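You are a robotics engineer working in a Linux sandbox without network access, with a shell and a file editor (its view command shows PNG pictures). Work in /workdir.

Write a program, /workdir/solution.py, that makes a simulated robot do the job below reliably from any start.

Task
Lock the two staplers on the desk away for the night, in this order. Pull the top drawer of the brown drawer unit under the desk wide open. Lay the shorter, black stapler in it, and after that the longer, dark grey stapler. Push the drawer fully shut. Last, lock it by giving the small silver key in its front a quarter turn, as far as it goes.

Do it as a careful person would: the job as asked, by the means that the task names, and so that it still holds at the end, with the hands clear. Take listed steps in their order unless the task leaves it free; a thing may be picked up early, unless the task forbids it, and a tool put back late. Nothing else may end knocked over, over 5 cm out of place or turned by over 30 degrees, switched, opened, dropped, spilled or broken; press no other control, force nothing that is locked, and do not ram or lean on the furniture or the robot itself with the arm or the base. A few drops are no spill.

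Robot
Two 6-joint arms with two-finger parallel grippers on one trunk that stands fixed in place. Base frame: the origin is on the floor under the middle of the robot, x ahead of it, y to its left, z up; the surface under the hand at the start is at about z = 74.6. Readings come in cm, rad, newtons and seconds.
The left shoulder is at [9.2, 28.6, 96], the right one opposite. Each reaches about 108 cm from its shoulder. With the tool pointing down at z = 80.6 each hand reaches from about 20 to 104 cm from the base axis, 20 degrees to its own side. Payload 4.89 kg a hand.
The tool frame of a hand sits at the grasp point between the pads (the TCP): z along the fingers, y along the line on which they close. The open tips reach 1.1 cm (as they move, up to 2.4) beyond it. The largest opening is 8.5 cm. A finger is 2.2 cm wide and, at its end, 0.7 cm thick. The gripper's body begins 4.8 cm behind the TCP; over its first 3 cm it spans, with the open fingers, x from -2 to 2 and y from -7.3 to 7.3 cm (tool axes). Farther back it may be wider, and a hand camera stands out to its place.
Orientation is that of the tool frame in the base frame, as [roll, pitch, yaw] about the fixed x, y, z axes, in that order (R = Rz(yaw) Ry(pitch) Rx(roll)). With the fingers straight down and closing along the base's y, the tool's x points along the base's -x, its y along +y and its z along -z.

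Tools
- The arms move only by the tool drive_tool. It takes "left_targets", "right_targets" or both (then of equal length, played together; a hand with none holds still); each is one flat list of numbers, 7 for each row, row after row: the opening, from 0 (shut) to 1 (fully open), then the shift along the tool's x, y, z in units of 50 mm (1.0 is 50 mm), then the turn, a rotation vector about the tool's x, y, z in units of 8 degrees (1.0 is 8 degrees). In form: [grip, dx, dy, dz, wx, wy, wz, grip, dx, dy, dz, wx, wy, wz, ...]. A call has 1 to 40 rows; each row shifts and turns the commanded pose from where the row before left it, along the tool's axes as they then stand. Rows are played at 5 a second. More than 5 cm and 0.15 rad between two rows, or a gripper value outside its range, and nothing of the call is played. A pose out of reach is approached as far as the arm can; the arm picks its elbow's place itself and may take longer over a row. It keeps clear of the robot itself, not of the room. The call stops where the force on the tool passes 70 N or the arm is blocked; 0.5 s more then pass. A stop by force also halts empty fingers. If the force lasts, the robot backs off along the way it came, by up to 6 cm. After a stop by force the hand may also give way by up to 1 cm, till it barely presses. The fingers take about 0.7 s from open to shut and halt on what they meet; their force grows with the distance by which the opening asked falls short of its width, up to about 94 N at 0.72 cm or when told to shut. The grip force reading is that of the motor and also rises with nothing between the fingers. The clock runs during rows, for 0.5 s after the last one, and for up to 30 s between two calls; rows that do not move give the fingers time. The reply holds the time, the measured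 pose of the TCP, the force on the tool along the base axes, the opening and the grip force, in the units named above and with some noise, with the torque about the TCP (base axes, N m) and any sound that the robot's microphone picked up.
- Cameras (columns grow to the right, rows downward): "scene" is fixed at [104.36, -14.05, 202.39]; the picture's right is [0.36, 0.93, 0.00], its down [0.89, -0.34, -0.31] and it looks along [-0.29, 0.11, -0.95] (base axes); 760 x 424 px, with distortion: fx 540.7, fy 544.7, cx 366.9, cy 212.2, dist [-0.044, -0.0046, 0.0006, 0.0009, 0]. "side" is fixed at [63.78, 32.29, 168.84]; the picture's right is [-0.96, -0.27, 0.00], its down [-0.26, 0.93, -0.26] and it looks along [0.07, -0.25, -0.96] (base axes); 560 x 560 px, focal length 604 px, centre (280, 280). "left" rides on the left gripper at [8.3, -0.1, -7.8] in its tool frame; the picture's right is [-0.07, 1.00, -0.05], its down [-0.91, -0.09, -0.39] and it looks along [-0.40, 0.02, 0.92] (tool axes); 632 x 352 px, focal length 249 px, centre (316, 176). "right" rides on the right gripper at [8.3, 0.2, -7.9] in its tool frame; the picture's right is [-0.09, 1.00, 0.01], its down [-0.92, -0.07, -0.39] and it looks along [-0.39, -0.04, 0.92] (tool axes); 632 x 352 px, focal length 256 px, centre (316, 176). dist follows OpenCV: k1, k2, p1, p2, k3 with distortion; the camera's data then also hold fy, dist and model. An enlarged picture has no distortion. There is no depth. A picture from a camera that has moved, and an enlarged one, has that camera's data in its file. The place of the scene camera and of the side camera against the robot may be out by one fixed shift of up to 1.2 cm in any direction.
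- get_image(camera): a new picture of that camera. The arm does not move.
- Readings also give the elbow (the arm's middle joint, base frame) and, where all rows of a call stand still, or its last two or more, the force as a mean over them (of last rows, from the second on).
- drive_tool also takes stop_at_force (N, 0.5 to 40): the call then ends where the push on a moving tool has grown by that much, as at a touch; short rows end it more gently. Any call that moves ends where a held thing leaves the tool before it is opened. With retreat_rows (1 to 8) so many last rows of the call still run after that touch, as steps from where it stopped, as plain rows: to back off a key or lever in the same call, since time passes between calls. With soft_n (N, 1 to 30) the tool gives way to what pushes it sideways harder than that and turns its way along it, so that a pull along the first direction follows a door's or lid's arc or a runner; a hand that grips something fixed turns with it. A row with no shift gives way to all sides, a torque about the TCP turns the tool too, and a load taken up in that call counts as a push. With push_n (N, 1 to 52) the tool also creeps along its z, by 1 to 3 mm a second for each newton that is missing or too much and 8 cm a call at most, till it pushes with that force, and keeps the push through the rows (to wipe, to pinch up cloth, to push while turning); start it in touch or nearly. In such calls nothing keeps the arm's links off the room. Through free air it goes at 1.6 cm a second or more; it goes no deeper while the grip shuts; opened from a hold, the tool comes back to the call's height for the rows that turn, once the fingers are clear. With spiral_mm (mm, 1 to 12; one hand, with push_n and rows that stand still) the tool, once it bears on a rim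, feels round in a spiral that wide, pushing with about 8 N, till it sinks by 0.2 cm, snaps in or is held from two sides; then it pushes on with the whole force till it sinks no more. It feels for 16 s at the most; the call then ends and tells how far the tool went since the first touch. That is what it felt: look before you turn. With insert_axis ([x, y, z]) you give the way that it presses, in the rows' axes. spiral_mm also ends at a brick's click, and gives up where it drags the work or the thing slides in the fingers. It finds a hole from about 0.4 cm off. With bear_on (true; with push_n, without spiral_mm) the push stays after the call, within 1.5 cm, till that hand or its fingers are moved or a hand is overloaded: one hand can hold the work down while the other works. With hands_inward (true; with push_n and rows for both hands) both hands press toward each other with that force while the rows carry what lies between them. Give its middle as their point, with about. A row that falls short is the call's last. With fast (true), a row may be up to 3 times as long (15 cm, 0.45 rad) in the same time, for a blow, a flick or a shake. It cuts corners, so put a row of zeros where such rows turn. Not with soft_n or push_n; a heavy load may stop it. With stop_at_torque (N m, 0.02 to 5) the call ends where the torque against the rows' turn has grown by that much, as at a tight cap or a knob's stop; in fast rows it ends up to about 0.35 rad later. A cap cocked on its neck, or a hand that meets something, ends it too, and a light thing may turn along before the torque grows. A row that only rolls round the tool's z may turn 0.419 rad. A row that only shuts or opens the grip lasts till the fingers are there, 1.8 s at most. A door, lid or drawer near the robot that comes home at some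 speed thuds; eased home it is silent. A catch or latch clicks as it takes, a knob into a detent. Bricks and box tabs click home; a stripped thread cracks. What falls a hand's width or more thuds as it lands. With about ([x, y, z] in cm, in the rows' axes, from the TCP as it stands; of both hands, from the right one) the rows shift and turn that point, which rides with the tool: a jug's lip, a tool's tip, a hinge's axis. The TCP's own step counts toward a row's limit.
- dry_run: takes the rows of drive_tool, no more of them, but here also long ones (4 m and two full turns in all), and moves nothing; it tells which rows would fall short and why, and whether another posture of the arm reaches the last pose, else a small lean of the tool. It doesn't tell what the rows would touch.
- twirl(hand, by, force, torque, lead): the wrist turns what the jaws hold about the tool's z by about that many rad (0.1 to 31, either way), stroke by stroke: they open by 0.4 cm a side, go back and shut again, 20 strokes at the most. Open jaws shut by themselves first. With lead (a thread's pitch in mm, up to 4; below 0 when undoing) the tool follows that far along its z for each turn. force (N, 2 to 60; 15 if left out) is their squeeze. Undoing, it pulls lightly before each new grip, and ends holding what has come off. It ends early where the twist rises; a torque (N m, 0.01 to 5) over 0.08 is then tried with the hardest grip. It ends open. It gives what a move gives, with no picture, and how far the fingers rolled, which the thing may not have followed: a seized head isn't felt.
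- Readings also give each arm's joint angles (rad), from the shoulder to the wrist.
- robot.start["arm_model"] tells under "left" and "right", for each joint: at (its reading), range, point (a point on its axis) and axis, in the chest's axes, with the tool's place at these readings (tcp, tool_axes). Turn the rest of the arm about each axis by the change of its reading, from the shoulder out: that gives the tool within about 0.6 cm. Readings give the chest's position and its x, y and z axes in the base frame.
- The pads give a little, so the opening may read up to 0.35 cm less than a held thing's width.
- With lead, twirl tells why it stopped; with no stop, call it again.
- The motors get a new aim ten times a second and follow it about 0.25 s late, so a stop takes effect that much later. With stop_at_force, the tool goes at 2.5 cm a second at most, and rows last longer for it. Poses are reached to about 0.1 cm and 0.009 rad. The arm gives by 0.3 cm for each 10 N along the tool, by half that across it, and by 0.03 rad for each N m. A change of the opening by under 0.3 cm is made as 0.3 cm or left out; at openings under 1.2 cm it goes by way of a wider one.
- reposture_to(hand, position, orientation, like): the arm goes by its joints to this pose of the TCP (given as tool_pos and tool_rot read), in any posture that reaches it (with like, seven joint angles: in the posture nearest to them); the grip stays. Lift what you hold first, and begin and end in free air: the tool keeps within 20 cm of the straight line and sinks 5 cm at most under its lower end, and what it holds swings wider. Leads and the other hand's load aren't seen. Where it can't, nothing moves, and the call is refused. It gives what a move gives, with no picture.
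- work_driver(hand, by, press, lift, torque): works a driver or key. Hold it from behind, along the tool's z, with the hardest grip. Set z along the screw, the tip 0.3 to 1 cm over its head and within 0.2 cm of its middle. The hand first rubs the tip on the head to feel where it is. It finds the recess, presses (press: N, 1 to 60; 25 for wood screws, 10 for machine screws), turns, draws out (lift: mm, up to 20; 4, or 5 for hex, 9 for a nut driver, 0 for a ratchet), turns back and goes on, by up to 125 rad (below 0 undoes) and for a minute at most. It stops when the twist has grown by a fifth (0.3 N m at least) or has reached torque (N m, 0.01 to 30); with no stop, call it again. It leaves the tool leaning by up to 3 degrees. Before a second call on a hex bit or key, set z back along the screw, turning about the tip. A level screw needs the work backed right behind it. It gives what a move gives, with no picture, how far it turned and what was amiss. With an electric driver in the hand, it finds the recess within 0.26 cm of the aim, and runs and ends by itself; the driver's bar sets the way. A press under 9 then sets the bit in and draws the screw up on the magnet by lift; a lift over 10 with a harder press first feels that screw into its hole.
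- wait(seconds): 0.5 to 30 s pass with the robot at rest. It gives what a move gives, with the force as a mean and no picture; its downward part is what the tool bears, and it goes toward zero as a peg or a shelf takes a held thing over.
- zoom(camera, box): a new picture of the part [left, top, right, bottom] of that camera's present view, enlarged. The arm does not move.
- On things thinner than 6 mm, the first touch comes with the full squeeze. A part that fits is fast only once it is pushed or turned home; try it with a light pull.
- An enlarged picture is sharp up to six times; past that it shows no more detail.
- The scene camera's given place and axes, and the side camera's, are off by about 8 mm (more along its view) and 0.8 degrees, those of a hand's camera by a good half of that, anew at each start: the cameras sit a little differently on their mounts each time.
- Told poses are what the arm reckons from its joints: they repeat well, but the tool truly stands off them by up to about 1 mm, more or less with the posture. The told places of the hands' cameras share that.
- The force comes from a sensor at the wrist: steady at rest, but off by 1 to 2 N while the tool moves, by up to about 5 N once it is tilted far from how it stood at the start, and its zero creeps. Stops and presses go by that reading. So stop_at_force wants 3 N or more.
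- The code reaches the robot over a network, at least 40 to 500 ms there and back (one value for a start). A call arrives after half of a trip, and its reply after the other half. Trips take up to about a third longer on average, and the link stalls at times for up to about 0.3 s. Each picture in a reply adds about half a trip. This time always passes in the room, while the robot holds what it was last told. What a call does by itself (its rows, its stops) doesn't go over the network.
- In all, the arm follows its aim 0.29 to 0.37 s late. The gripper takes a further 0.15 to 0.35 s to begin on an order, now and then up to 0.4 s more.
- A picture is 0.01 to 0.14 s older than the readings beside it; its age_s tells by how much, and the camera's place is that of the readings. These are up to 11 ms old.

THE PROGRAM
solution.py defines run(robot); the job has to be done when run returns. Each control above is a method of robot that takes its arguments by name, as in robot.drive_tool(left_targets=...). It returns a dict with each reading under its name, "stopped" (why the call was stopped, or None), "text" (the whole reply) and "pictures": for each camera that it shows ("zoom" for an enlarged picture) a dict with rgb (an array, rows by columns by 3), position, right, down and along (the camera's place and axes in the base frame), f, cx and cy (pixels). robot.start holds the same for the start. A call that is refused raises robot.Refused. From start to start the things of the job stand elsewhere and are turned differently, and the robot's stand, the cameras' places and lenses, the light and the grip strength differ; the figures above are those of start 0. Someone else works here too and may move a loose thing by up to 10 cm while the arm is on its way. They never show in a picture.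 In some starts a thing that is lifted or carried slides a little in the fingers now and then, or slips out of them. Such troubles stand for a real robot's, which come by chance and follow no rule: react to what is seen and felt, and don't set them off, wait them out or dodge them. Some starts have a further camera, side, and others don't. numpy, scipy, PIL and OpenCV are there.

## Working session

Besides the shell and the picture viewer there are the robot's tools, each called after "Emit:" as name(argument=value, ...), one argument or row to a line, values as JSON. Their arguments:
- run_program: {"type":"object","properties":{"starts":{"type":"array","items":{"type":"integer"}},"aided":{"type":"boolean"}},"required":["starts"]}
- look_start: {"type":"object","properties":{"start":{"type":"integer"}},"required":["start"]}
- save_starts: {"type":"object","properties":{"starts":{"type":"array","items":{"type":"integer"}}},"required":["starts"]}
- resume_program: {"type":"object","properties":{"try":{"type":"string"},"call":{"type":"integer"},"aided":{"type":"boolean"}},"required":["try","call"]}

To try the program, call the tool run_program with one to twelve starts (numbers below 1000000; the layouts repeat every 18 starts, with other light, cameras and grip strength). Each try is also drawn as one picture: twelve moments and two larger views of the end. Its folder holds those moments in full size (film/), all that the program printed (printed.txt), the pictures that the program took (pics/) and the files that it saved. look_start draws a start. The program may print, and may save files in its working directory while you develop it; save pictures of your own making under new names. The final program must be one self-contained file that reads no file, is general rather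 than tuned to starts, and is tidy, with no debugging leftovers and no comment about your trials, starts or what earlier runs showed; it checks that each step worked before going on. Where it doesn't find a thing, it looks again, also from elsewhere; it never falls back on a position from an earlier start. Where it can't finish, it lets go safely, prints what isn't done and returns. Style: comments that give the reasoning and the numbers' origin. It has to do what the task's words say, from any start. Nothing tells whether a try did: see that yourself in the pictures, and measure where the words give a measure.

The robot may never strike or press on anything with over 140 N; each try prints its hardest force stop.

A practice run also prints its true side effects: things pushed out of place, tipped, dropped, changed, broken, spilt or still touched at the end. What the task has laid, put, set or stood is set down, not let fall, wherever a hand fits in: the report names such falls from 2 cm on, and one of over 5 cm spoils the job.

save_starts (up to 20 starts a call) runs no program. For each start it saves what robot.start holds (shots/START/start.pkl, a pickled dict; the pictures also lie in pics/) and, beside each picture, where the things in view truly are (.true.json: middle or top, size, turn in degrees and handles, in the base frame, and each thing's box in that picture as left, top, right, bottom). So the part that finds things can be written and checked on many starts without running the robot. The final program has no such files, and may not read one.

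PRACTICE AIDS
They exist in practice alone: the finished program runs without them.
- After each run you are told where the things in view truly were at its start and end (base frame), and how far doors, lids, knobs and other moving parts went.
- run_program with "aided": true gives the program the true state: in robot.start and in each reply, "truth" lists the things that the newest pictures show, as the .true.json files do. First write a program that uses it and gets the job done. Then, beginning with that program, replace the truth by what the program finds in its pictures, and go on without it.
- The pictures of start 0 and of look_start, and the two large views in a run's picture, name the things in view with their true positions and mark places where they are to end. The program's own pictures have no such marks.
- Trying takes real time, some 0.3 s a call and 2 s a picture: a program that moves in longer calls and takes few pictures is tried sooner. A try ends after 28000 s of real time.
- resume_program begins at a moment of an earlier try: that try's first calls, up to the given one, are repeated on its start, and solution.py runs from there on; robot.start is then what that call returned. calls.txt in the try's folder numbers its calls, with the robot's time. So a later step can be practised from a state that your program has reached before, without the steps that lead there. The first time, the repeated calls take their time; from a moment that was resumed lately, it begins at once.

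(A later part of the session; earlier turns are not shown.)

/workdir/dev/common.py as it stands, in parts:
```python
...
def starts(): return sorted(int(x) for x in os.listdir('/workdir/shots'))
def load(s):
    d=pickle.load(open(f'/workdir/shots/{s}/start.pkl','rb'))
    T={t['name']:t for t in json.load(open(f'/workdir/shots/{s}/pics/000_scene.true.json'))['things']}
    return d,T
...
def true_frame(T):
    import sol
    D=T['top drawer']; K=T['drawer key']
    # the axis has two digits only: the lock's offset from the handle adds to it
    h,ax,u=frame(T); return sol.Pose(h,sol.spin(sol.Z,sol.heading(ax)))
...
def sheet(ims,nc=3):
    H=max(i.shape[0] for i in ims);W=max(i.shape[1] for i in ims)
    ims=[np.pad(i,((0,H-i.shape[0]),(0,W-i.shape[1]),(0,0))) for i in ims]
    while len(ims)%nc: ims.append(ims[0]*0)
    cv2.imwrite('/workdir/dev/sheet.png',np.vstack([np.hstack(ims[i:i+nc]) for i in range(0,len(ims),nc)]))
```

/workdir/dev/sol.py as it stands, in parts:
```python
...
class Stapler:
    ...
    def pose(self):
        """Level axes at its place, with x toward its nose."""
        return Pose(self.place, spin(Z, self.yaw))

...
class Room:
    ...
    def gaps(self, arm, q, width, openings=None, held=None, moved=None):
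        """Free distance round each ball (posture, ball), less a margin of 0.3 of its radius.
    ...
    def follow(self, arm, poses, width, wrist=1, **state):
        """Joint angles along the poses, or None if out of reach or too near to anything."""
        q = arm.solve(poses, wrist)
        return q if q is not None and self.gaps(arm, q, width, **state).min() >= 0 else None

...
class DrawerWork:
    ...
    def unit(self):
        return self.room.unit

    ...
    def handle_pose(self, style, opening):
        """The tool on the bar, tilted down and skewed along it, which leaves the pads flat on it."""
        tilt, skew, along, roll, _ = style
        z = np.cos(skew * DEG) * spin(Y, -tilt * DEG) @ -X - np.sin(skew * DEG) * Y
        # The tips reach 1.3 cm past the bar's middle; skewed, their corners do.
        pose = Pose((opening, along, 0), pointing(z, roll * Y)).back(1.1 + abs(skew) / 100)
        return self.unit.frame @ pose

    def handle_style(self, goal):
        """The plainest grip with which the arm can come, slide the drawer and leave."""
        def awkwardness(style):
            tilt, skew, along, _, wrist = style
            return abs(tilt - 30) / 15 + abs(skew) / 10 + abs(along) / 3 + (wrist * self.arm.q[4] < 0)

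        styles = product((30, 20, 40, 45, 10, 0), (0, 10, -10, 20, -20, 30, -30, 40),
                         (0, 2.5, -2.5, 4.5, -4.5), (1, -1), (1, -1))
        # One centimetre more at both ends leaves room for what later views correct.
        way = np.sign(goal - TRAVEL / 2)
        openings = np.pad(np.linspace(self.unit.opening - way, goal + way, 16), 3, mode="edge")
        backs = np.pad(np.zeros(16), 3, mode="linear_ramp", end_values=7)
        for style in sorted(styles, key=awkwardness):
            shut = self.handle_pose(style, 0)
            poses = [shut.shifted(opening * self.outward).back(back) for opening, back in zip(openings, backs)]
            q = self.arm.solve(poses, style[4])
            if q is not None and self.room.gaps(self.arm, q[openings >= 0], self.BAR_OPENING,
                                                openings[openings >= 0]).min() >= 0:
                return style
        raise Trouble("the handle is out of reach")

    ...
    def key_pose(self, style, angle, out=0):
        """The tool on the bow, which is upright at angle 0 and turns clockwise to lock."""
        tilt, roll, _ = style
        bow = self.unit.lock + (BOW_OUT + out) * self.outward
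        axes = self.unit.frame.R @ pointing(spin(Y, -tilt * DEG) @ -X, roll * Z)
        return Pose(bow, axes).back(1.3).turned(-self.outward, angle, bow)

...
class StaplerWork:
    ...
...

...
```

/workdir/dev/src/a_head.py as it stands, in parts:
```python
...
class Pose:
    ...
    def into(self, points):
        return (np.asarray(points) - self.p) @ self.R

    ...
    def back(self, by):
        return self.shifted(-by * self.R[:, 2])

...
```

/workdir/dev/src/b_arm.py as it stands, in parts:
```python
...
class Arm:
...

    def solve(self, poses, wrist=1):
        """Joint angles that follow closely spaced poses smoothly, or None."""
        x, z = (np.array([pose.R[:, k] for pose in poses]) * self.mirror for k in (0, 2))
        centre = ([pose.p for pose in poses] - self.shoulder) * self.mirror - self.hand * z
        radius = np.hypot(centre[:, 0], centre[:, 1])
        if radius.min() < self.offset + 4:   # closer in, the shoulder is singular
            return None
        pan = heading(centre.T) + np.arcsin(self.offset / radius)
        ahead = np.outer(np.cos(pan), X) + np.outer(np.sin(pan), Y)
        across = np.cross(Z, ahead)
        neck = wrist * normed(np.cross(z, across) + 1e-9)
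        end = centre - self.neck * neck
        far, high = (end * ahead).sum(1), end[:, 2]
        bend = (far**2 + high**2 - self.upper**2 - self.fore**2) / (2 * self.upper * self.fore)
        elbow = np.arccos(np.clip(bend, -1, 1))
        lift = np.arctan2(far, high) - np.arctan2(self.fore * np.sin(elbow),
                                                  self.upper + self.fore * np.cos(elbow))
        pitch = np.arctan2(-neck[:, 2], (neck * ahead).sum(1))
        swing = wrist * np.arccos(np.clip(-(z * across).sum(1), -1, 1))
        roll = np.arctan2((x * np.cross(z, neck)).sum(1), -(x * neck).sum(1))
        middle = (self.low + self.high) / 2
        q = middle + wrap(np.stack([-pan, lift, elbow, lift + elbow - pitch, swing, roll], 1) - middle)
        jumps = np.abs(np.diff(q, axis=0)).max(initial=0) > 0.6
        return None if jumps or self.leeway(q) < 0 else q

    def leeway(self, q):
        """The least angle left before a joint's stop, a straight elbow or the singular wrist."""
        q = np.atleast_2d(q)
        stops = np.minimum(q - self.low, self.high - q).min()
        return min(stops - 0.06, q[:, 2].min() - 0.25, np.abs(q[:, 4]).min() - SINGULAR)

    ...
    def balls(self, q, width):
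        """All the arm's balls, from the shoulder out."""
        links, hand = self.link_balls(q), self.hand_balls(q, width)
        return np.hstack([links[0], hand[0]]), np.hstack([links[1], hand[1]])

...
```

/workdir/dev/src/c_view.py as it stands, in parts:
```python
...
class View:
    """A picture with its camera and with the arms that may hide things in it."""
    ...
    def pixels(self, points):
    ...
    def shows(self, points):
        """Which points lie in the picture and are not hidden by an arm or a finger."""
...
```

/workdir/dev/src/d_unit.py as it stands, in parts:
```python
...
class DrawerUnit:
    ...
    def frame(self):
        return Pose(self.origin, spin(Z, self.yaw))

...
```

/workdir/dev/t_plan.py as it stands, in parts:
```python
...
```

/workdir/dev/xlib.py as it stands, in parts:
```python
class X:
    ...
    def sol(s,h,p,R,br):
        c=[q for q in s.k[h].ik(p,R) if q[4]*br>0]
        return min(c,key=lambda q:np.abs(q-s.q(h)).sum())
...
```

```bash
    HOVER = 11.0   # this far back from its grip, the hand's camera sees the whole stapler

    def __init__(self, body):
        self.body, self.room = body, body.room
        self.left, self.right = body.arms
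        self.stowed = {}     # the pose in the drawer, by kind
        self.mistaken = []   # sightings that the fingers showed to be something else

    @property
    def frame(self):
        return self.room.unit.frame

    def look(self, *cameras):
        """Bring what is known of the staplers on the desk up to date."""
        maps = []
        for camera in cameras:
            view = self.body.view(camera)
            if camera == self.left.side:
                view.correct(self.room.unit.mount)
            maps.append(DeskMap(view, self.frame))
        known = self.room.staplers
        sightings = [s for desk in maps for kind in (BLACK, GREY) if kind not in self.stowed
                     for s in desk.candidates(kind)
                     if not any(s.kind is wrong.kind and s.shift_to(wrong) < 4 for wrong in self.mistaken)]
        # One that is out of view still counts, but for less than any clear new sighting.
        sightings += [replace(s, score=min(s.score, 0.75), fresh=False) for s in known.values()
                      if not any(desk.covers(s) for desk in maps)]
        self.room.staplers = {}
        for s in likeliest(sightings):
            # Upright, both ends look much alike; keep the earlier choice, so the grip stays the same.
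            if s.kind in known and not s.side and np.cos(s.yaw - known[s.kind].yaw) < 0:
                s.yaw += np.pi
            self.room.staplers[s.kind] = s

    def survey(self):
        """Look at the desk with all cameras, then take the right arm out of the way."""
        self.look(*self.body.robot.start["pictures"])
        self.park(self.right)

    def overhead(self, arm, places):
        """Travel to the first good one of some places, high over the desk, fingers down."""
        points = [self.frame.out((x, y, DESK_TOP + 26)) for x, y in places]
        return self.body.go(arm, [Pose(p, pointing(-Z, arm.shoulder - p)) for p in points])

    def park(self, arm):
        x, y, _ = self.frame.into(arm.shoulder)
        places = (product((15, 25), (0, 10)) if arm is self.left
                  else product((x - 38, x - 46, x - 30), (max(y, 125), y)))
        if not self.overhead(arm, places):
            raise Trouble(f"the {arm.side} arm has no place to wait")

    def find(self, kind):
        """Look from ever more places till the stapler is seen clearly."""
        def searches():
            yield self.body.robot.start["pictures"]
            for arm, ys in ((self.left, (50, 25, 0)), (self.right, (95, 70))):
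                for y in ys:
                    if self.overhead(arm, product((-12, -4, 4, 12), [y])):
                        yield [arm.side]
                self.park(arm)
            yield self.body.robot.start["pictures"]

        for cameras in searches():
            self.look(*cameras)
            if kind in self.room.staplers and self.room.staplers[kind].score > 0.8:
                break
        if kind not in self.room.staplers:
            raise Trouble(f"the {kind.name} is not seen on the desk")
        return self.room.staplers[kind]

    def grips(self, arm, stapler):
        """The workable grips across a stapler, the most upright and central first."""
        # Lying on its side it is taken at the hinge, where the squeeze cannot work the lever.
        shifts = [(stapler.kind.hinge, -0.7 * stapler.side)] if stapler.side else [(0, 0), (2, 0), (-2, 0)]
        toward = 1 if stapler.pose.into(arm.shoulder)[0] > 0 else -1
        for opening, shift, lean, roll in product((OPEN, 6.5, 5.5), shifts, (0, 10, 20, 30), (toward, -toward)):
            # Leaning along the stapler lengthens the reach and leaves the pads flat on its sides.
            z = spin(Y, toward * lean * DEG) @ -Z
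            # The fingertips end just over the base plate, which is wider than the lever.
            height = (0.8 if stapler.side else 1.5) + 2.3 * -z[2] + FINGER_HALF * abs(z[0])
            transfer = Transfer(arm, Pose((*shift, height), pointing(z, roll * X)), opening, stapler.side)
            if self.can_take(transfer, stapler):
                yield transfer

    def can_take(self, transfer, stapler):
        grip = stapler.pose @ transfer.hold
        return transfer.side == stapler.side and self.room.follow(
            transfer.arm, line([grip.back(self.HOVER), grip]), transfer.opening, moved=stapler) is not None

    def way(self, transfer, stapler):
        """The tool's corners from the grip to the setting down.

        The stapler travels 3 cm over the desk, so that it would not fall far, and
        8 cm high only where the other one is near enough to have been put in its way.
        """
        places = [stapler.place, *transfer.vias, transfer.target.p]
        places = np.array([(x, y, stapler.place[2]) for x, y, _ in places])
        lengths = np.linalg.norm(np.diff(places, axis=0), axis=1) + 1e-6
        turn = wrap(heading(transfer.target.R[:, 0]) - stapler.yaw)
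        yaws = stapler.yaw + turn * np.cumsum([0, *lengths]) / lengths.sum()
        level = [Pose(place, spin(Z, yaw)) for place, yaw in zip(places, yaws)]
        others = [s.box() for kind, s in self.room.staplers.items() if kind is not stapler.kind]
        corners = [stapler.pose]
        for a, b in zip(level, level[1:]):
            near = any(box.distance(np.linspace(a.p, b.p, 30)).min() < 17 for box in others)
            lift = (8 if near else 3) * Z
            if abs(corners[-1].p[2] - a.p[2] - lift[2]) > 1:
                corners.append(a.shifted(lift))
            corners.append(b.shifted(lift))
        return [pose @ transfer.hold for pose in (*corners, transfer.target)]

    def can_carry(self, transfer, stapler):
        arm, end = transfer.arm, transfer.target @ transfer.hold
        return arm.solve([end]) is not None and self.room.follow(
            arm, line([*self.way(transfer, stapler), end.shifted(self.HOVER * Z)], 3, 0.15),
            stapler.kind.grip + 2.5, held=stapler.kind) is not None

    def into_drawer(self, stapler):
        """A transfer by the left hand, over the desk for as long as it reaches, or None."""
        # Lengthwise, side by side: the gripper's body then just fits between the drawer's sides.
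        slots = [self.frame @ Pose((self.room.unit.opening - back, y, DRAWER_FLOOR), spin(Z, yaw))
                 for back in (20, 17, 23) for y in (-5, 5) for yaw in (0, np.pi)]
        slots = [slot for slot in slots
                 if all(abs(slot.into(taken.p)[1]) > 4.9 for taken in self.stowed.values())]
        detours = [(self.frame.out((x, y, 0)),) for x, y in ((-11, 3), (-8, 15), (-8, 30))
                   if y < self.frame.into(stapler.place)[1]]
        for grip in self.grips(self.left, stapler):
            for vias, slot in product([*detours, ()], slots):
                transfer = replace(grip, vias=vias, target=slot)
                if self.can_carry(transfer, stapler):
                    return transfer
        return None

    def along_desk(self, stapler):
        """A transfer by the right hand to a free spot from which the left can take it, or None."""
        grips = list(self.grips(self.right, stapler))
        others = [s for kind, s in self.room.staplers.items() if kind is not stapler.kind]
        for x, y, flip in product((-19, -16, -13.5), (50, 40, 60, 70, 30, 80), (0, np.pi)):
            place = self.frame.out((x, y, DESK_TOP))
            toward = normed((self.left.shoulder - place) * (1, 1, 0))
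            there = replace(stapler, place=place, yaw=heading(toward) + flip)
            if any(there.gap_to(other) < 7 for other in others):
                continue
            transfers = (replace(grip, target=there.pose) for grip in grips)
            transfer = next((t for t in transfers if self.can_carry(t, stapler)), None)
            # The left hand must manage even if the stapler comes to stand 1.5 cm farther off.
            if transfer and self.into_drawer(replace(there, place=place - 1.5 * toward)):
                return transfer
        return None

    def stow(self, kind):
        """Lay one stapler in the drawer, aiming anew for as long as it is not where it was."""
        transfer = None
        for _ in range(10):
            stapler = self.room.staplers.get(kind) or self.find(kind)
            if not (transfer and self.can_take(transfer, stapler) and self.can_carry(transfer, stapler)):
                transfer = self.into_drawer(stapler) or self.along_desk(stapler)
            if transfer is None:
                del self.room.staplers[kind]
                raise Trouble(f"neither hand can take the {kind.name} where it stands")
            arm = transfer.arm
            self.park(self.right if arm is self.left else self.left)
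            if arm.asked != transfer.opening:
                self.body.grip(arm, transfer.opening)
            self.body.go(arm, [(stapler.pose @ transfer.hold).back(self.HOVER)])
            self.look(arm.side)
            seen = self.room.staplers.get(kind)
            if (seen and seen.fresh and seen.shift_to(stapler) < 2.5 and np.cos(seen.yaw - stapler.yaw) > 0
                    and self.can_take(transfer, seen) and self.can_carry(transfer, seen)
                    and self.take(transfer, seen)):
                self.carry(transfer, seen)
                if arm is self.left:
                    return
                transfer = None
        raise Trouble(f"the {kind.name} could not be gripped")

    def still_there(self, arm, stapler):
        view = self.body.view(arm.side)
        if arm is self.left:
            view.correct(self.room.unit.mount)
        return DeskMap(view, self.frame).scored(stapler, doubt=0.05).score > 0.6

    def take(self, transfer, stapler):
        """Come down round the stapler and grip it; False, and back up, if it is not there."""
        body, arm, kind = self.body, transfer.arm, stapler.kind
        grip = stapler.pose @ transfer.hold
        # Look with the fingertips just over it, and again before they close.
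        for pose in (grip.back(6), grip):
            stopped = body.move(arm, pose, 0.5, stop_at_force=5)
            if (stopped and np.linalg.norm(arm.tool.p - pose.p) > 0.7) or not self.still_there(arm, stapler):
                break
        else:
            body.grip(arm, kind.grip - 1)   # the full squeeze, and a clear drop if it slips out
            # The two kinds differ by 0.7 cm in width, which settles which one this is.
            if abs(arm.width - kind.grip) < (1.5 if stapler.side else 0.36) and self.holds(arm):
                return True
            if self.holds(arm) and len(self.stowed) == 0:
                self.mistaken.append(stapler)
            body.grip(arm, transfer.opening)
        body.reach(arm, grip.back(self.HOVER))
        return False

    def holds(self, arm):
        return arm.width > arm.asked + 0.4

    def carry(self, transfer, stapler):
        """Take the gripped stapler along its way and set it down."""
        body, arm, kind = self.body, transfer.arm, stapler.kind
        _, *corners, end = self.way(transfer, stapler)
        del self.room.staplers[kind]
        # Even if it has swung in the fingers, it cannot touch from 5 cm up.
        if corners[-1].p[2] > end.p[2] + 6:
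            corners.append(end.shifted(5 * Z))
        try:
            for corner in corners:
                body.reach(arm, corner, 2)
                if not self.holds(arm):
                    raise Trouble(f"the {kind.name} slipped out of the fingers")
        finally:
            placed = self.set_down(arm, transfer.hold)
        if placed is None:
            raise Trouble(f"the {kind.name} slipped out of the fingers")
        if arm is self.left:
            self.stowed[kind] = placed
        else:
            self.room.staplers[kind] = replace(stapler, place=transfer.target.p, yaw=heading(placed.R[:, 0]))

    def set_down(self, arm, hold):
        """Lower what is held till it bears, let go and rise; gives its pose, or None if lost."""
        body, placed = self.body, None
        x, y, z = self.frame.into((arm.tool @ hold.inverse()).p)
        ground = DESK_TOP if x < DESK_EDGE else DRAWER_FLOOR
        rest = arm.tool.shifted((ground - z) * Z)
        # A touch well above the ground is an end that hangs low, or noise: go on a little firmer.
        for force in (3, 6, 6):
            if self.holds(arm) and arm.tool.p[2] > rest.p[2] + 0.6:
                body.move(arm, rest.shifted(-1.2 * Z), 0.2, stop_at_force=force)
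        if self.holds(arm):
            placed = arm.tool @ hold.inverse()
        body.grip(arm, arm.asked + 3.5)
        top = self.frame.out((0, 0, DESK_TOP))[2] + hold.p[2] + self.HOVER
        body.reach(arm, arm.tool.shifted((top - arm.tool.p[2]) * Z))
        return placed

E
cat > src/z_run.py <<'E'

# ---------------------------------------------------------------- the job

def run(robot):
    body = Body(robot)
    drawer, staplers = DrawerWork(body), StaplerWork(body)
    # Each step checks its own result and ends with the hands free, so it can be tried again.
    steps = [("find the drawer unit", drawer.find, 3),
             ("look over the desk", staplers.survey, 2),
             ("pull the top drawer open", drawer.open, 4),
             ("lay in the black stapler", lambda: staplers.stow(BLACK), 6),
             ("lay in the grey stapler", lambda: staplers.stow(GREY), 6),
             ("push the drawer shut", drawer.shut, 4),
             ("lock it", drawer.lock, 3),
             ("draw the hand back", drawer.leave, 2)]
    for k, (name, step, tries) in enumerate(steps):
        for _ in range(tries):
            try:
                step()
                break
            except Trouble as trouble:
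                print(f"Trying to {name}: {trouble}.")
        else:
            print("Not done:", "; ".join(name for name, _, _ in steps[k:]) + ".")
            return
    print("Done: both staplers lie in the top drawer, which is shut and locked.")
E
python3 - <<'E'
p='src/a_head.py'; s=open(p).read(); s=s.replace("from dataclasses","from contextlib import contextmanager\nfrom dataclasses"); open(p,'w').write(s)
p='src/d_unit.py'; s=open(p).read()
s=s.replace("def seek_opening(self, view, choices):","def seek_opening(self, view):").replace("max(choices, key","max(np.arange(0, TRAVEL + 2, 0.5), key"); open(p,'w').write(s)
p='src/e_stapler.py'; s=open(p).read()
s=s.replace("    score: float = 0.0\n","    score: float = 0.0\n    fresh: bool = True  # seen in the newest pictures\n")
s=s.replace("def scored(self, stapler):","def scored(self, stapler, doubt=0.5):").replace("hidden / 2 + 1","doubt * hidden + 1").replace("count half against it","count against it by the doubt")
s=s.replace("        self.frame = frame\n        self.corner","        self.view, self.frame = view, frame\n        self.corner")
s=s.replace('''    def scored(self''','''    def covers(self, stapler):
        """Whether the view would show the stapler if it stood there."""
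        return self.view.shows(stapler.pose.out(stapler.hull())).mean() > 0.85

    def scored(self''')
open(p,'w').write(s)
p='src/f_room.py'; s=open(p).read()
s=s.replace("openings=None, held=None):","openings=None, held=None, moved=None):")
s=s.replace('''        """Free distance round each ball (posture, ball), less a margin of 0.3 of its radius."""''','''        """Free distance round each ball (posture, ball), less a margin of 0.3 of its radius.

        The drawer may be given an opening for each posture, one kind of stapler
        may be held, or one stapler thought of as standing elsewhere.
        """''')
s=s.replace("things = [stapler.box() for kind, stapler in self.staplers.items() if kind is not held]","staplers = self.staplers | ({moved.kind: moved} if moved else {})\n        things = [stapler.box() for kind, stapler in staplers.items() if kind is not held]")
open(p,'w').write(s)
E
python3 build.py
cat > t_plan.py <<'E'
from t_stap import *
class Fake:
    Refused=RuntimeError
    def __init__(s,d): s.start=d
def setup(s):
    d,T=load(s);F=true_frame(T);F.p[2]=T['black stapler']['foot_top_z'][0]-DESK_TOP
    b=Body(Fake(d)); b.room.unit=DrawerUnit(F.out([.1,.35,0]),heading(F.R[:,0])); b.room.staplers={k:true_stapler(T,k) for k in(BLACK,GREY)}; b.log=[]
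    def put(arm,q): arm.q=q; arm.tool=arm.poses(q)[0]
    def travel(arm,goal):
        t=time.time(); r=b.room.route(arm,goal); put(arm,goal)
        if len(r)>2 or time.time()-t>1: b.log.append('[route %d %.1fs]'%(len(r),time.time()-t))
    b.travel=travel; b.put=put
    return b,DrawerWork(b),StaplerWork(b)
def slide(b,D,goal):
    arm=D.arm; t=time.time(); st=D.handle_style(goal); b.log.append('%s %.1fs'%(st,time.time()-t)); arm.width=3
    assert b.go(arm,[D.handle_pose(st,D.unit.opening).back(f) for f in(12,9,7)],st[4])
    D.unit.openings=[goal]; b.put(arm,arm.solve([D.handle_pose(st,goal).back(7)],st[4])[0])
def stow(b,S,k):
    for i in range(2):
        s=b.room.staplers[k]; t=time.time(); tr=S.into_drawer(s) or S.along_desk(s)
        if not tr: raise Trouble('no plan %s %s'%(k.name,S.frame.into(s.place)))
        a=tr.arm; b.log.append('%s:%s l%.0f o%.1f s%.0f v%s ->%s %.1fs'%(k.name[0],a.side[0],np.arcsin(abs(tr.hold.R[0,2]))/DEG,tr.opening,tr.hold.p[0],[int(S.frame.into(v)[1].round()) for v in tr.vias],S.frame.into(tr.target.p)[:2].round().astype(int),time.time()-t))
        S.park(S.right if a is S.left else S.left); a.width=tr.opening; assert b.go(a,[(s.pose@tr.hold).back(11)])
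        e=tr.target@tr.hold; e.p[2]=s.place[2]+tr.hold.p[2]+11; q=a.solve([e])
        if q is None: raise Trouble('rise')
        b.put(a,q[0]); del b.room.staplers[k]
        if a is S.left: S.stowed[k]=tr.target; return
        b.room.staplers[k]=replace(s,place=tr.target.p,yaw=heading(tr.target.R[:,0]))
    raise Trouble('relay twice')
def whole(b,D,S):
    S.park(S.right); assert b.go(D.arm,D.viewpoints(3)); slide(b,D,35); stow(b,S,BLACK); stow(b,S,GREY); slide(b,D,0)
    st=D.key_style(); b.log.append('key%s'%(st,)); D.arm.width=3.6
    for a,o in((90,10),(45,5),(0,5),(90,10)): assert b.go(D.arm,[D.key_pose(st,a*DEG,o)],st[2])
    D.leave()
if __name__=='__main__':
    for s in [int(a) for a in sys.argv[1:]] or range(18):
        b,D,S=setup(s)
        try: whole(b,D,S)
        except Trouble as e: b.log.append('TROUBLE %s'%e)
        print(s,*b.log,flush=True)
E
timeout 550 python3 t_plan.py
```

```text
0 (40, 10, 0, 1, -1) 0.4s b:l l20 o8.5 s0 v[3] ->[15 -5] 0.0s [route 3 0.0s] g:l l10 o8.5 s0 v[15] ->[15  5] 0.0s (40, 10, 0, 1, -1) 0.4s key(20, 1, -1)
1 (40, 10, 0, 1, -1) 0.4s b:l l10 o8.5 s0 v[15] ->[15 -5] 0.0s [route 3 0.0s] g:r l0 o8.5 s0 v[] ->[-19  50] 0.2s g:r l0 o8.5 s0 v[] ->[-16  30] 2.6s TROUBLE relay twice
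2 (40, 0, 0, -1, -1) 0.1s b:l l0 o8.5 s0 v[15] ->[15 -5] 0.0s [route 3 0.0s] g:l l0 o8.5 s0 v[15] ->[15  5] 0.0s (40, 0, 0, -1, -1) 0.1s key(20, 1, -1) [route 3 0.1s]
3 (40, 0, 0, -1, -1) 0.1s b:l l0 o8.5 s0 v[15] ->[15 -5] 0.0s [route 3 0.1s] g:r l0 o8.5 s0 v[] ->[-19  50] 0.2s g:r l0 o8.5 s0 v[] ->[-16  30] 3.6s TROUBLE relay twice
4 (40, 0, 0, 1, 1) 0.0s b:l l0 o8.5 s0 v[3] ->[15 -5] 0.0s [route 3 0.1s] g:l l0 o8.5 s0 v[3] ->[15  5] 0.0s (40, 0, 0, 1, 1) 0.0s key(20, 1, -1) [route 3 0.0s]
5 (45, -20, 0, 1, 1) 0.5s b:l l0 o8.5 s0 v[30] ->[15 -5] 0.0s [route 3 0.0s] g:r l0 o8.5 s0 v[] ->[-19  50] 0.2s g:r l0 o8.5 s0 v[] ->[-16  30] 2.8s TROUBLE relay twice
6 (40, 40, 2.5, -1, 1) 0.6s b:l l30 o8.5 s-2 v[15] ->[12 -5] 0.1s [route 3 0.1s] g:r l0 o8.5 s0 v[] ->[-19  50] 0.3s g:r l10 o8.5 s0 v[] ->[-16  30] 1.1s TROUBLE relay twice
7 (40, 40, 0, -1, 1) 0.6s b:l l30 o8.5 s-2 v[15] ->[12 -5] 0.1s [route 3 0.1s] g:l l20 o8.5 s0 v[15] ->[15  5] 0.0s (40, 40, 0, -1, 1) 0.6s [route 3 0.0s] key(20, 1, -1) [route 3 0.0s]
8 (30, -30, 0, 1, 1) 0.4s b:l l10 o8.5 s0 v[15] ->[15 -5] 0.0s [route 3 0.1s] g:l l0 o8.5 s0 v[15] ->[15  5] 0.0s (30, -30, 0, 1, 1) 0.4s key(20, 1, -1) [route 4 0.1s]
9 (30, 0, 0, 1, 1) 0.0s b:l l0 o8.5 s0 v[3] ->[15 -5] 0.0s [route 3 0.1s] g:l l0 o8.5 s0 v[3] ->[15  5] 0.0s (30, 0, 0, 1, 1) 0.0s TROUBLE the key is out of reach
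10 (40, 0, 0, -1, -1) 0.1s b:l l0 o8.5 s0 v[3] ->[15 -5] 0.0s [route 3 0.1s] g:l l10 o8.5 s0 v[3] ->[15  5] 0.0s (40, 0, 0, -1, -1) 0.1s key(20, 1, -1) [route 3 0.1s]
11 (30, 0, 0, -1, -1) 0.0s b:r l0 o8.5 s0 v[] ->[-19  50] 0.2s [route 3 0.0s] b:r l0 o8.5 s0 v[] ->[-19  30] 1.1s TROUBLE relay twice
12 (40, 10, 0, 1, -1) 0.4s b:r l30 o8.5 s0 v[] ->[-19  50] 0.1s b:r l0 o8.5 s0 v[] ->[-13  30] 2.8s TROUBLE relay twice
13 (40, 10, 0, 1, -1) 0.4s b:r l0 o8.5 s0 v[] ->[-19  50] 0.3s b:r l0 o8.5 s0 v[] ->[-19  30] 0.8s TROUBLE relay twice
14 (40, 0, 0, -1, -1) 0.1s b:l l20 o8.5 s0 v[3] ->[15 -5] 0.0s [route 3 0.1s] g:r l0 o8.5 s0 v[] ->[-19  50] 0.2s g:r l0 o8.5 s0 v[] ->[-19  30] 1.8s TROUBLE relay twice
15 (30, 0, 0, 1, 1) 0.0s b:l l0 o8.5 s0 v[3] ->[15 -5] 0.0s [route 3 0.1s] g:l l0 o8.5 s0 v[3] ->[15  5] 0.0s (30, 0, 0, 1, 1) 0.0s TROUBLE the key is out of reach
16 (40, -20, 0, 1, 1) 0.4s b:l l0 o8.5 s0 v[15] ->[15 -5] 0.0s [route 3 0.0s] g:r l0 o8.5 s0 v[] ->[-19  50] 0.4s g:r l0 o8.5 s0 v[] ->[-16  30] 2.6s TROUBLE relay twice
17 (40, -20, 0, 1, 1) 0.4s b:r l0 o8.5 s0 v[] ->[-19  50] 0.3s b:r l30 o8.5 s0 v[] ->[-16  30] 2.8s TROUBLE relay twice
```

```bash
cd /workdir/dev && cat > why.py <<'E'
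from t_plan import *
import inspect,textwrap
src=textwrap.dedent(inspect.getsource(Arm.solve)).replace("return None if jumps or self.leeway(q) < 0 else q","return q").replace("def solve","def raw"); exec(src,sol.__dict__); raw=sol.raw
def why(b,arm,poses,width,wrist,openings=None):
    q=raw(arm,poses,wrist)
    if q is None: return 'shoulder'
    o=[]
    if np.abs(np.diff(q,axis=0)).max(initial=0)>.6: o.append('jump%d'%np.abs(np.diff(q,axis=0)).max(0).argmax())
    st=np.minimum(q-arm.low,arm.high-q).min(0)
    if st.min()<.06: o.append('stop%d %.2f'%(st.argmin(),st.min()))
    if q[:,2].min()<.25: o.append('reach')
    if np.abs(q[:,4]).min()<.25: o.append('sing')
    if o: return ','.join(o)
    g=b.room.gaps(arm,q,width,openings); i,j=np.unravel_index(g.argmin(),g.shape); c=arm.balls(q,width)[0][i,j]
    return 'gap %.2f at %d ball %d unit %s base %s'%(g.min(),i,j,b.room.unit.frame.into(c).round(),c.round())
if __name__=='__main__':
  for s in (0,6,8):
    b,D,S=setup(s); S.park(S.right)
    op=np.pad(np.linspace(0,36,16),3,mode='edge');bk=np.pad(np.zeros(16),3,mode='linear_ramp',end_values=7)
    for st in product((10,20,30,40),(0,),(0,4.5),(1,-1),(1,-1)):
        print(s,st,why(b,D.arm,[D.handle_pose(st,o).back(k) for o,k in zip(op,bk)],3,st[4],op))
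  for s in (9,15):
    b,D,S=setup(s); S.park(S.right)
    for st in product((0,10,20,30,40),(1,-1),(-1,1)):
        print(s,st,[why(b,D.arm,[D.key_pose(st,a*DEG,o) for a in range(0,101,5)],3.6,st[2]) for o in(0,10)])
E
python3 why.py
```

```text
0 (10, 0, 0, 1, 1) stop1 -0.01,sing
0 (10, 0, 0, 1, -1) jump5,stop5 -0.00,sing
0 (10, 0, 0, -1, 1) jump5,stop1 -0.01,sing
0 (10, 0, 0, -1, -1) sing
0 (10, 0, 4.5, 1, 1) sing
0 (10, 0, 4.5, 1, -1) jump5,stop5 0.01,sing
0 (10, 0, 4.5, -1, 1) jump5,stop5 0.01,sing
0 (10, 0, 4.5, -1, -1) sing
0 (20, 0, 0, 1, 1) gap -8.94 at 21 ball 23 unit [81. 11. 14.] base [26. 73. 69.]
0 (20, 0, 0, 1, -1) jump5,stop5 -0.07
0 (20, 0, 0, -1, 1) jump5,stop5 -0.07
0 (20, 0, 0, -1, -1) gap -2.94 at 21 ball 17 unit [80.  0. 31.] base [34. 81. 87.]
0 (20, 0, 4.5, 1, 1) gap -8.83 at 21 ball 23 unit [81. 16. 14.] base [23. 70. 69.]
0 (20, 0, 4.5, 1, -1) jump5,stop5 -0.06
0 (20, 0, 4.5, -1, 1) jump5,stop5 -0.06
0 (20, 0, 4.5, -1, -1) gap -3.97 at 21 ball 18 unit [80.  1. 27.] base [33. 80. 82.]
0 (30, 0, 0, 1, 1) gap -7.09 at 21 ball 23 unit [79. 11. 17.] base [28. 72. 72.]
0 (30, 0, 0, 1, -1) jump5,stop5 -0.07
0 (30, 0, 0, -1, 1) jump5,stop5 -0.07
0 (30, 0, 0, -1, -1) gap -0.38 at 21 ball 18 unit [77. -1. 33.] base [37. 80. 89.]
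0 (30, 0, 4.5, 1, 1) gap -7.04 at 21 ball 23 unit [79. 15. 17.] base [25. 69. 72.]
0 (30, 0, 4.5, 1, -1) jump5,stop5 -0.07
0 (30, 0, 4.5, -1, 1) jump5,stop5 -0.07
0 (30, 0, 4.5, -1, -1) gap -2.49 at 21 ball 19 unit [78. -0. 29.] base [36. 80. 85.]
0 (40, 0, 0, 1, 1) gap -4.56 at 21 ball 23 unit [76. 10. 21.] base [30. 71. 76.]
0 (40, 0, 0, 1, -1) stop5 -0.06,reach
0 (40, 0, 0, -1, 1) stop5 -0.06
0 (40, 0, 0, -1, -1) stop2 -0.03,reach
0 (40, 0, 4.5, 1, 1) gap -4.58 at 21 ball 23 unit [76. 14. 21.] base [27. 68. 76.]
0 (40, 0, 4.5, 1, -1) stop5 -0.06
0 (40, 0, 4.5, -1, 1) stop5 -0.06
0 (40, 0, 4.5, -1, -1) gap 0.10 at 16 ball 55 unit [29.  5.  1.] base [68. 44. 56.]
6 (10, 0, 0, 1, 1) stop1 -0.20,reach,sing
6 (10, 0, 0, 1, -1) stop2 -0.03,reach,sing
6 (10, 0, 0, -1, 1) stop1 -0.20,reach,sing
6 (10, 0, 0, -1, -1) stop2 -0.03,reach,sing
6 (10, 0, 4.5, 1, 1) stop1 -0.21,reach,sing
6 (10, 0, 4.5, 1, -1) stop2 -0.03,reach,sing
6 (10, 0, 4.5, -1, 1) stop1 -0.21,reach,sing
6 (10, 0, 4.5, -1, -1) stop2 -0.03,reach,sing
6 (20, 0, 0, 1, 1) stop1 -0.13,reach
6 (20, 0, 0, 1, -1) stop2 -0.03,reach
6 (20, 0, 0, -1, 1) stop1 -0.13,reach
6 (20, 0, 0, -1, -1) stop2 -0.03,reach
6 (20, 0, 4.5, 1, 1) stop1 -0.13,reach
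6 (20, 0, 4.5, 1, -1) stop2 -0.03,reach
6 (20, 0, 4.5, -1, 1) stop1 -0.13,reach
6 (20, 0, 4.5, -1, -1) stop2 -0.03,reach
6 (30, 0, 0, 1, 1) stop1 -0.06,reach
6 (30, 0, 0, 1, -1) stop2 -0.03,reach
6 (30, 0, 0, -1, 1) stop1 -0.06,reach
6 (30, 0, 0, -1, -1) stop2 -0.03,reach
6 (30, 0, 4.5, 1, 1) gap -8.46 at 21 ball 23 unit [80. 13. 15.] base [38. 70. 70.]
6 (30, 0, 4.5, 1, -1) stop2 -0.03,reach
6 (30, 0, 4.5, -1, 1) gap -8.46 at 21 ball 23 unit [80. 13. 15.] base [38. 70. 70.]
6 (30, 0, 4.5, -1, -1) stop2 -0.03,reach
6 (40, 0, 0, 1, 1) reach
6 (40, 0, 0, 1, -1) stop2 -0.03,reach
6 (40, 0, 0, -1, 1) reach
6 (40, 0, 0, -1, -1) stop2 -0.03,reach
6 (40, 0, 4.5, 1, 1) gap -5.70 at 21 ball 23 unit [77. 12. 19.] base [41. 69. 74.]
6 (40, 0, 4.5, 1, -1) stop2 -0.03,reach
6 (40, 0, 4.5, -1, 1) gap -5.70 at 21 ball 23 unit [77. 12. 19.] base [41. 69. 74.]
6 (40, 0, 4.5, -1, -1) stop2 -0.03,reach
8 (10, 0, 0, 1, 1) stop1 0.02,sing
8 (10, 0, 0, 1, -1) jump5,stop3 -0.13,sing
8 (10, 0, 0, -1, 1) jump5,stop5 -0.05,sing
8 (10, 0, 0, -1, -1) stop3 -0.13,sing
8 (10, 0, 4.5, 1, 1) sing
8 (10, 0, 4.5, 1, -1) jump5,stop5 -0.05,sing
8 (10, 0, 4.5, -1, 1) jump5,stop5 -0.05,sing
8 (10, 0, 4.5, -1, -1) stop3 -0.03,sing
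8 (20, 0, 0, 1, 1) gap -8.01 at 21 ball 23 unit [80. 12. 16.] base [25. 79. 71.]
8 (20, 0, 0, 1, -1) jump5,stop5 -0.04
8 (20, 0, 0, -1, 1) jump5,stop5 -0.04
8 (20, 0, 0, -1, -1) gap -7.03 at 21 ball 17 unit [79.  4. 29.] base [31. 84. 84.]
8 (20, 0, 4.5, 1, 1) gap -7.83 at 21 ball 23 unit [80. 16. 16.] base [22. 75. 71.]
8 (20, 0, 4.5, 1, -1) jump5,stop5 -0.03
8 (20, 0, 4.5, -1, 1) jump5,stop5 -0.03
8 (20, 0, 4.5, -1, -1) gap -7.60 at 21 ball 18 unit [80.  5. 25.] base [30. 84. 80.]
8 (30, 0, 0, 1, 1) gap -6.04 at 21 ball 23 unit [78. 12. 19.] base [27. 78. 74.]
8 (30, 0, 0, 1, -1) jump5,stop5 -0.05
8 (30, 0, 0, -1, 1) jump5,stop5 -0.05
8 (30, 0, 0, -1, -1) gap -3.97 at 21 ball 18 unit [77.  2. 31.] base [34. 85. 86.]
8 (30, 0, 4.5, 1, 1) gap -5.88 at 21 ball 23 unit [78. 16. 19.] base [24. 74. 74.]
8 (30, 0, 4.5, 1, -1) jump5,stop5 -0.05
8 (30, 0, 4.5, -1, 1) jump5,stop5 -0.05
8 (30, 0, 4.5, -1, -1) gap -5.24 at 21 ball 19 unit [78.  2. 27.] base [33. 85. 82.]
8 (40, 0, 0, 1, 1) gap -3.50 at 21 ball 23 unit [75. 11. 22.] base [29. 76. 77.]
8 (40, 0, 0, 1, -1) jump5,stop5 -0.07,reach
8 (40, 0, 0, -1, 1) jump5,stop5 -0.07
8 (40, 0, 0, -1, -1) stop2 -0.03,reach
8 (40, 0, 4.5, 1, 1) gap -3.41 at 21 ball 23 unit [75. 16. 22.] base [26. 73. 77.]
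8 (40, 0, 4.5, 1, -1) jump5,stop5 -0.06
8 (40, 0, 4.5, -1, 1) jump5,stop5 -0.06
8 (40, 0, 4.5, -1, -1) gap -1.29 at 21 ball 20 unit [75. -0. 29.] base [37. 84. 84.]
9 (0, 1, -1) ['gap 1.09 at 12 ball 43 unit [ 1. 13.  4.] base [54. 68. 60.]', 'jump5,stop5 -0.09,sing']
9 (0, 1, 1) ['stop3 -0.18', 'sing']
9 (0, -1, -1) ['stop5 -0.09', 'stop3 -0.03,sing']
9 (0, -1, 1) ['stop3 -0.18', 'jump5,stop5 -0.09,sing']
9 (10, 1, -1) ['gap 1.04 at 20 ball 47 unit [-1. 16.  4.] base [56. 65. 60.]', 'sing']
9 (10, 1, 1) ['jump3,stop3 -0.18', 'jump3,stop3 -0.15,sing']
9 (10, -1, -1) ['gap 1.04 at 20 ball 55 unit [-1. 16.  4.] base [56. 65. 60.]', 'sing']
9 (10, -1, 1) ['jump3,stop3 -0.18', 'jump3,stop3 -0.15,sing']
9 (20, 1, -1) ['gap 0.96 at 20 ball 47 unit [-1. 16.  4.] base [56. 65. 60.]', 'gap -1.05 at 18 ball 25 unit [39. 23. 12.] base [16. 59. 68.]']
9 (20, 1, 1) ['jump3,stop3 -0.18', 'jump3,stop3 -0.18']
9 (20, -1, -1) ['gap 0.96 at 20 ball 55 unit [-1. 16.  4.] base [56. 65. 60.]', 'gap -1.05 at 18 ball 25 unit [39. 23. 12.] base [16. 59. 68.]']
9 (20, -1, 1) ['jump3,stop3 -0.18', 'jump3,stop3 -0.18']
9 (30, 1, -1) ['gap 0.90 at 20 ball 47 unit [-1. 15.  4.] base [56. 65. 60.]', 'gap -3.36 at 16 ball 25 unit [37. 25. 14.] base [18. 57. 70.]']
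9 (30, 1, 1) ['jump3,stop3 -0.17', 'jump3,stop3 -0.17']
9 (30, -1, -1) ['gap 0.90 at 20 ball 55 unit [-1. 15.  4.] base [56. 65. 60.]', 'gap -3.36 at 16 ball 25 unit [37. 25. 14.] base [18. 57. 70.]']
9 (30, -1, 1) ['jump3,stop3 -0.17', 'jump3,stop3 -0.17']
9 (40, 1, -1) ['gap 0.87 at 20 ball 47 unit [-1. 15.  4.] base [56. 65. 60.]', 'gap -4.87 at 16 ball 24 unit [38. 26. 15.] base [16. 57. 71.]']
9 (40, 1, 1) ['jump3,stop3 -0.17', 'jump3,stop3 -0.16']
9 (40, -1, -1) ['gap 0.87 at 20 ball 55 unit [-1. 15.  4.] base [56. 65. 60.]', 'gap -4.87 at 16 ball 24 unit [38. 26. 15.] base [16. 57. 71.]']
9 (40, -1, 1) ['jump3,stop3 -0.17', 'jump3,stop3 -0.16']
15 (0, 1, -1) ['jump5,stop5 -0.09,sing', 'jump5,stop5 -0.09']
15 (0, 1, 1) ['sing', 'gap -1.74 at 1 ball 23 unit [49. 22. 12.] base [-8. 59. 69.]']
15 (0, -1, -1) ['stop3 0.01,sing', 'gap -6.11 at 0 ball 23 unit [49. 22. -8.] base [-8. 59. 49.]']
15 (0, -1, 1) ['jump5,stop5 -0.09,sing', 'jump5,stop5 -0.09']
15 (10, 1, -1) ['sing', 'jump5,stop5 -0.06']
15 (10, 1, 1) ['jump3,stop3 -0.18,sing', 'gap -6.51 at 1 ball 23 unit [47. 26. 16.] base [-5. 56. 72.]']
15 (10, -1, -1) ['sing', 'stop1 -0.02']
15 (10, -1, 1) ['jump3,stop3 -0.18,sing', 'jump5,stop5 -0.06']
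15 (20, 1, -1) ['gap -2.35 at 19 ball 27 unit [24. 25. 13.] base [18. 59. 70.]', 'shoulder']
15 (20, 1, 1) ['jump3,stop3 -0.18', 'shoulder']
15 (20, -1, -1) ['gap -2.35 at 19 ball 27 unit [24. 25. 13.] base [18. 59. 70.]', 'shoulder']
15 (20, -1, 1) ['jump3,stop3 -0.18', 'shoulder']
15 (30, 1, -1) ['gap -4.11 at 16 ball 25 unit [27. 25. 14.] base [15. 58. 71.]', 'shoulder']
15 (30, 1, 1) ['jump3,stop3 -0.17', 'shoulder']
15 (30, -1, -1) ['gap -4.11 at 16 ball 25 unit [27. 25. 14.] base [15. 58. 71.]', 'shoulder']
15 (30, -1, 1) ['jump3,stop3 -0.17', 'shoulder']
15 (40, 1, -1) ['gap -5.33 at 16 ball 24 unit [28. 26. 15.] base [13. 57. 71.]', 'shoulder']
15 (40, 1, 1) ['jump3,stop3 -0.18', 'shoulder']
15 (40, -1, -1) ['gap -5.33 at 16 ball 24 unit [28. 26. 15.] base [13. 57. 71.]', 'shoulder']
15 (40, -1, 1) ['jump3,stop3 -0.18', 'shoulder']
```

```bash
cd /workdir/dev && cat > chair.py <<'E'
from t_plan import *
def drawbox(im,v,box,frame,col=(0,0,255),k=1,off=(0,0)):
    for ax in range(3):
        for a,b in product((0,1),(0,1)):
            p=box.lo.copy(); i,j=(ax+1)%3,(ax+2)%3; p[i]=(box.lo,box.hi)[a][i]; p[j]=(box.lo,box.hi)[b][j]; q=p.copy(); q[ax]=box.hi[ax]
            P=frame.out(box.pose.out(np.linspace(p,q,30))); P=P[v.camera.into(P)[:,2]>3]
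            if len(P)>1: cv2.polylines(im,[((v.pixels(P)-off+.5)*k).astype(np.int32)],False,col,1)
if __name__=='__main__':
  ims=[]
  for s in starts():
    d,T=load(s);F=true_frame(T);arms=[Arm(d,h) for h in('left','right')]
    for c in('scene','side','left'):
        v=View(d['pictures'][c],arms); P=F.out(np.array(list(product((88,112),(10,25,38),(-10,20)))))
        if v.shows(P).mean()>.6:
            im=(255*(v.rgb/255)**.5).astype(np.uint8)[:,:,::-1].copy()
            o=np.clip(v.pixels(F.out([90,22,0]))-[110,110],0,np.array(im.shape[1::-1])-220).astype(int); im=cv2.resize(im[o[1]:o[1]+220,o[0]:o[0]+220],None,fx=2,fy=2,interpolation=cv2.INTER_CUBIC)
            drawbox(im,v,Box((78,3,-10),(102,44,30)),F,k=2,off=o)
            cv2.putText(im,'%d %s %s %s'%(s,c,F.into(v.camera.p).astype(int),o),(3,15),0,.5,(0,255,255)); ims.append(im)
  print(len(ims)); sheet(ims[:16],4)
E
python3 chair.py
```

```text
3
```

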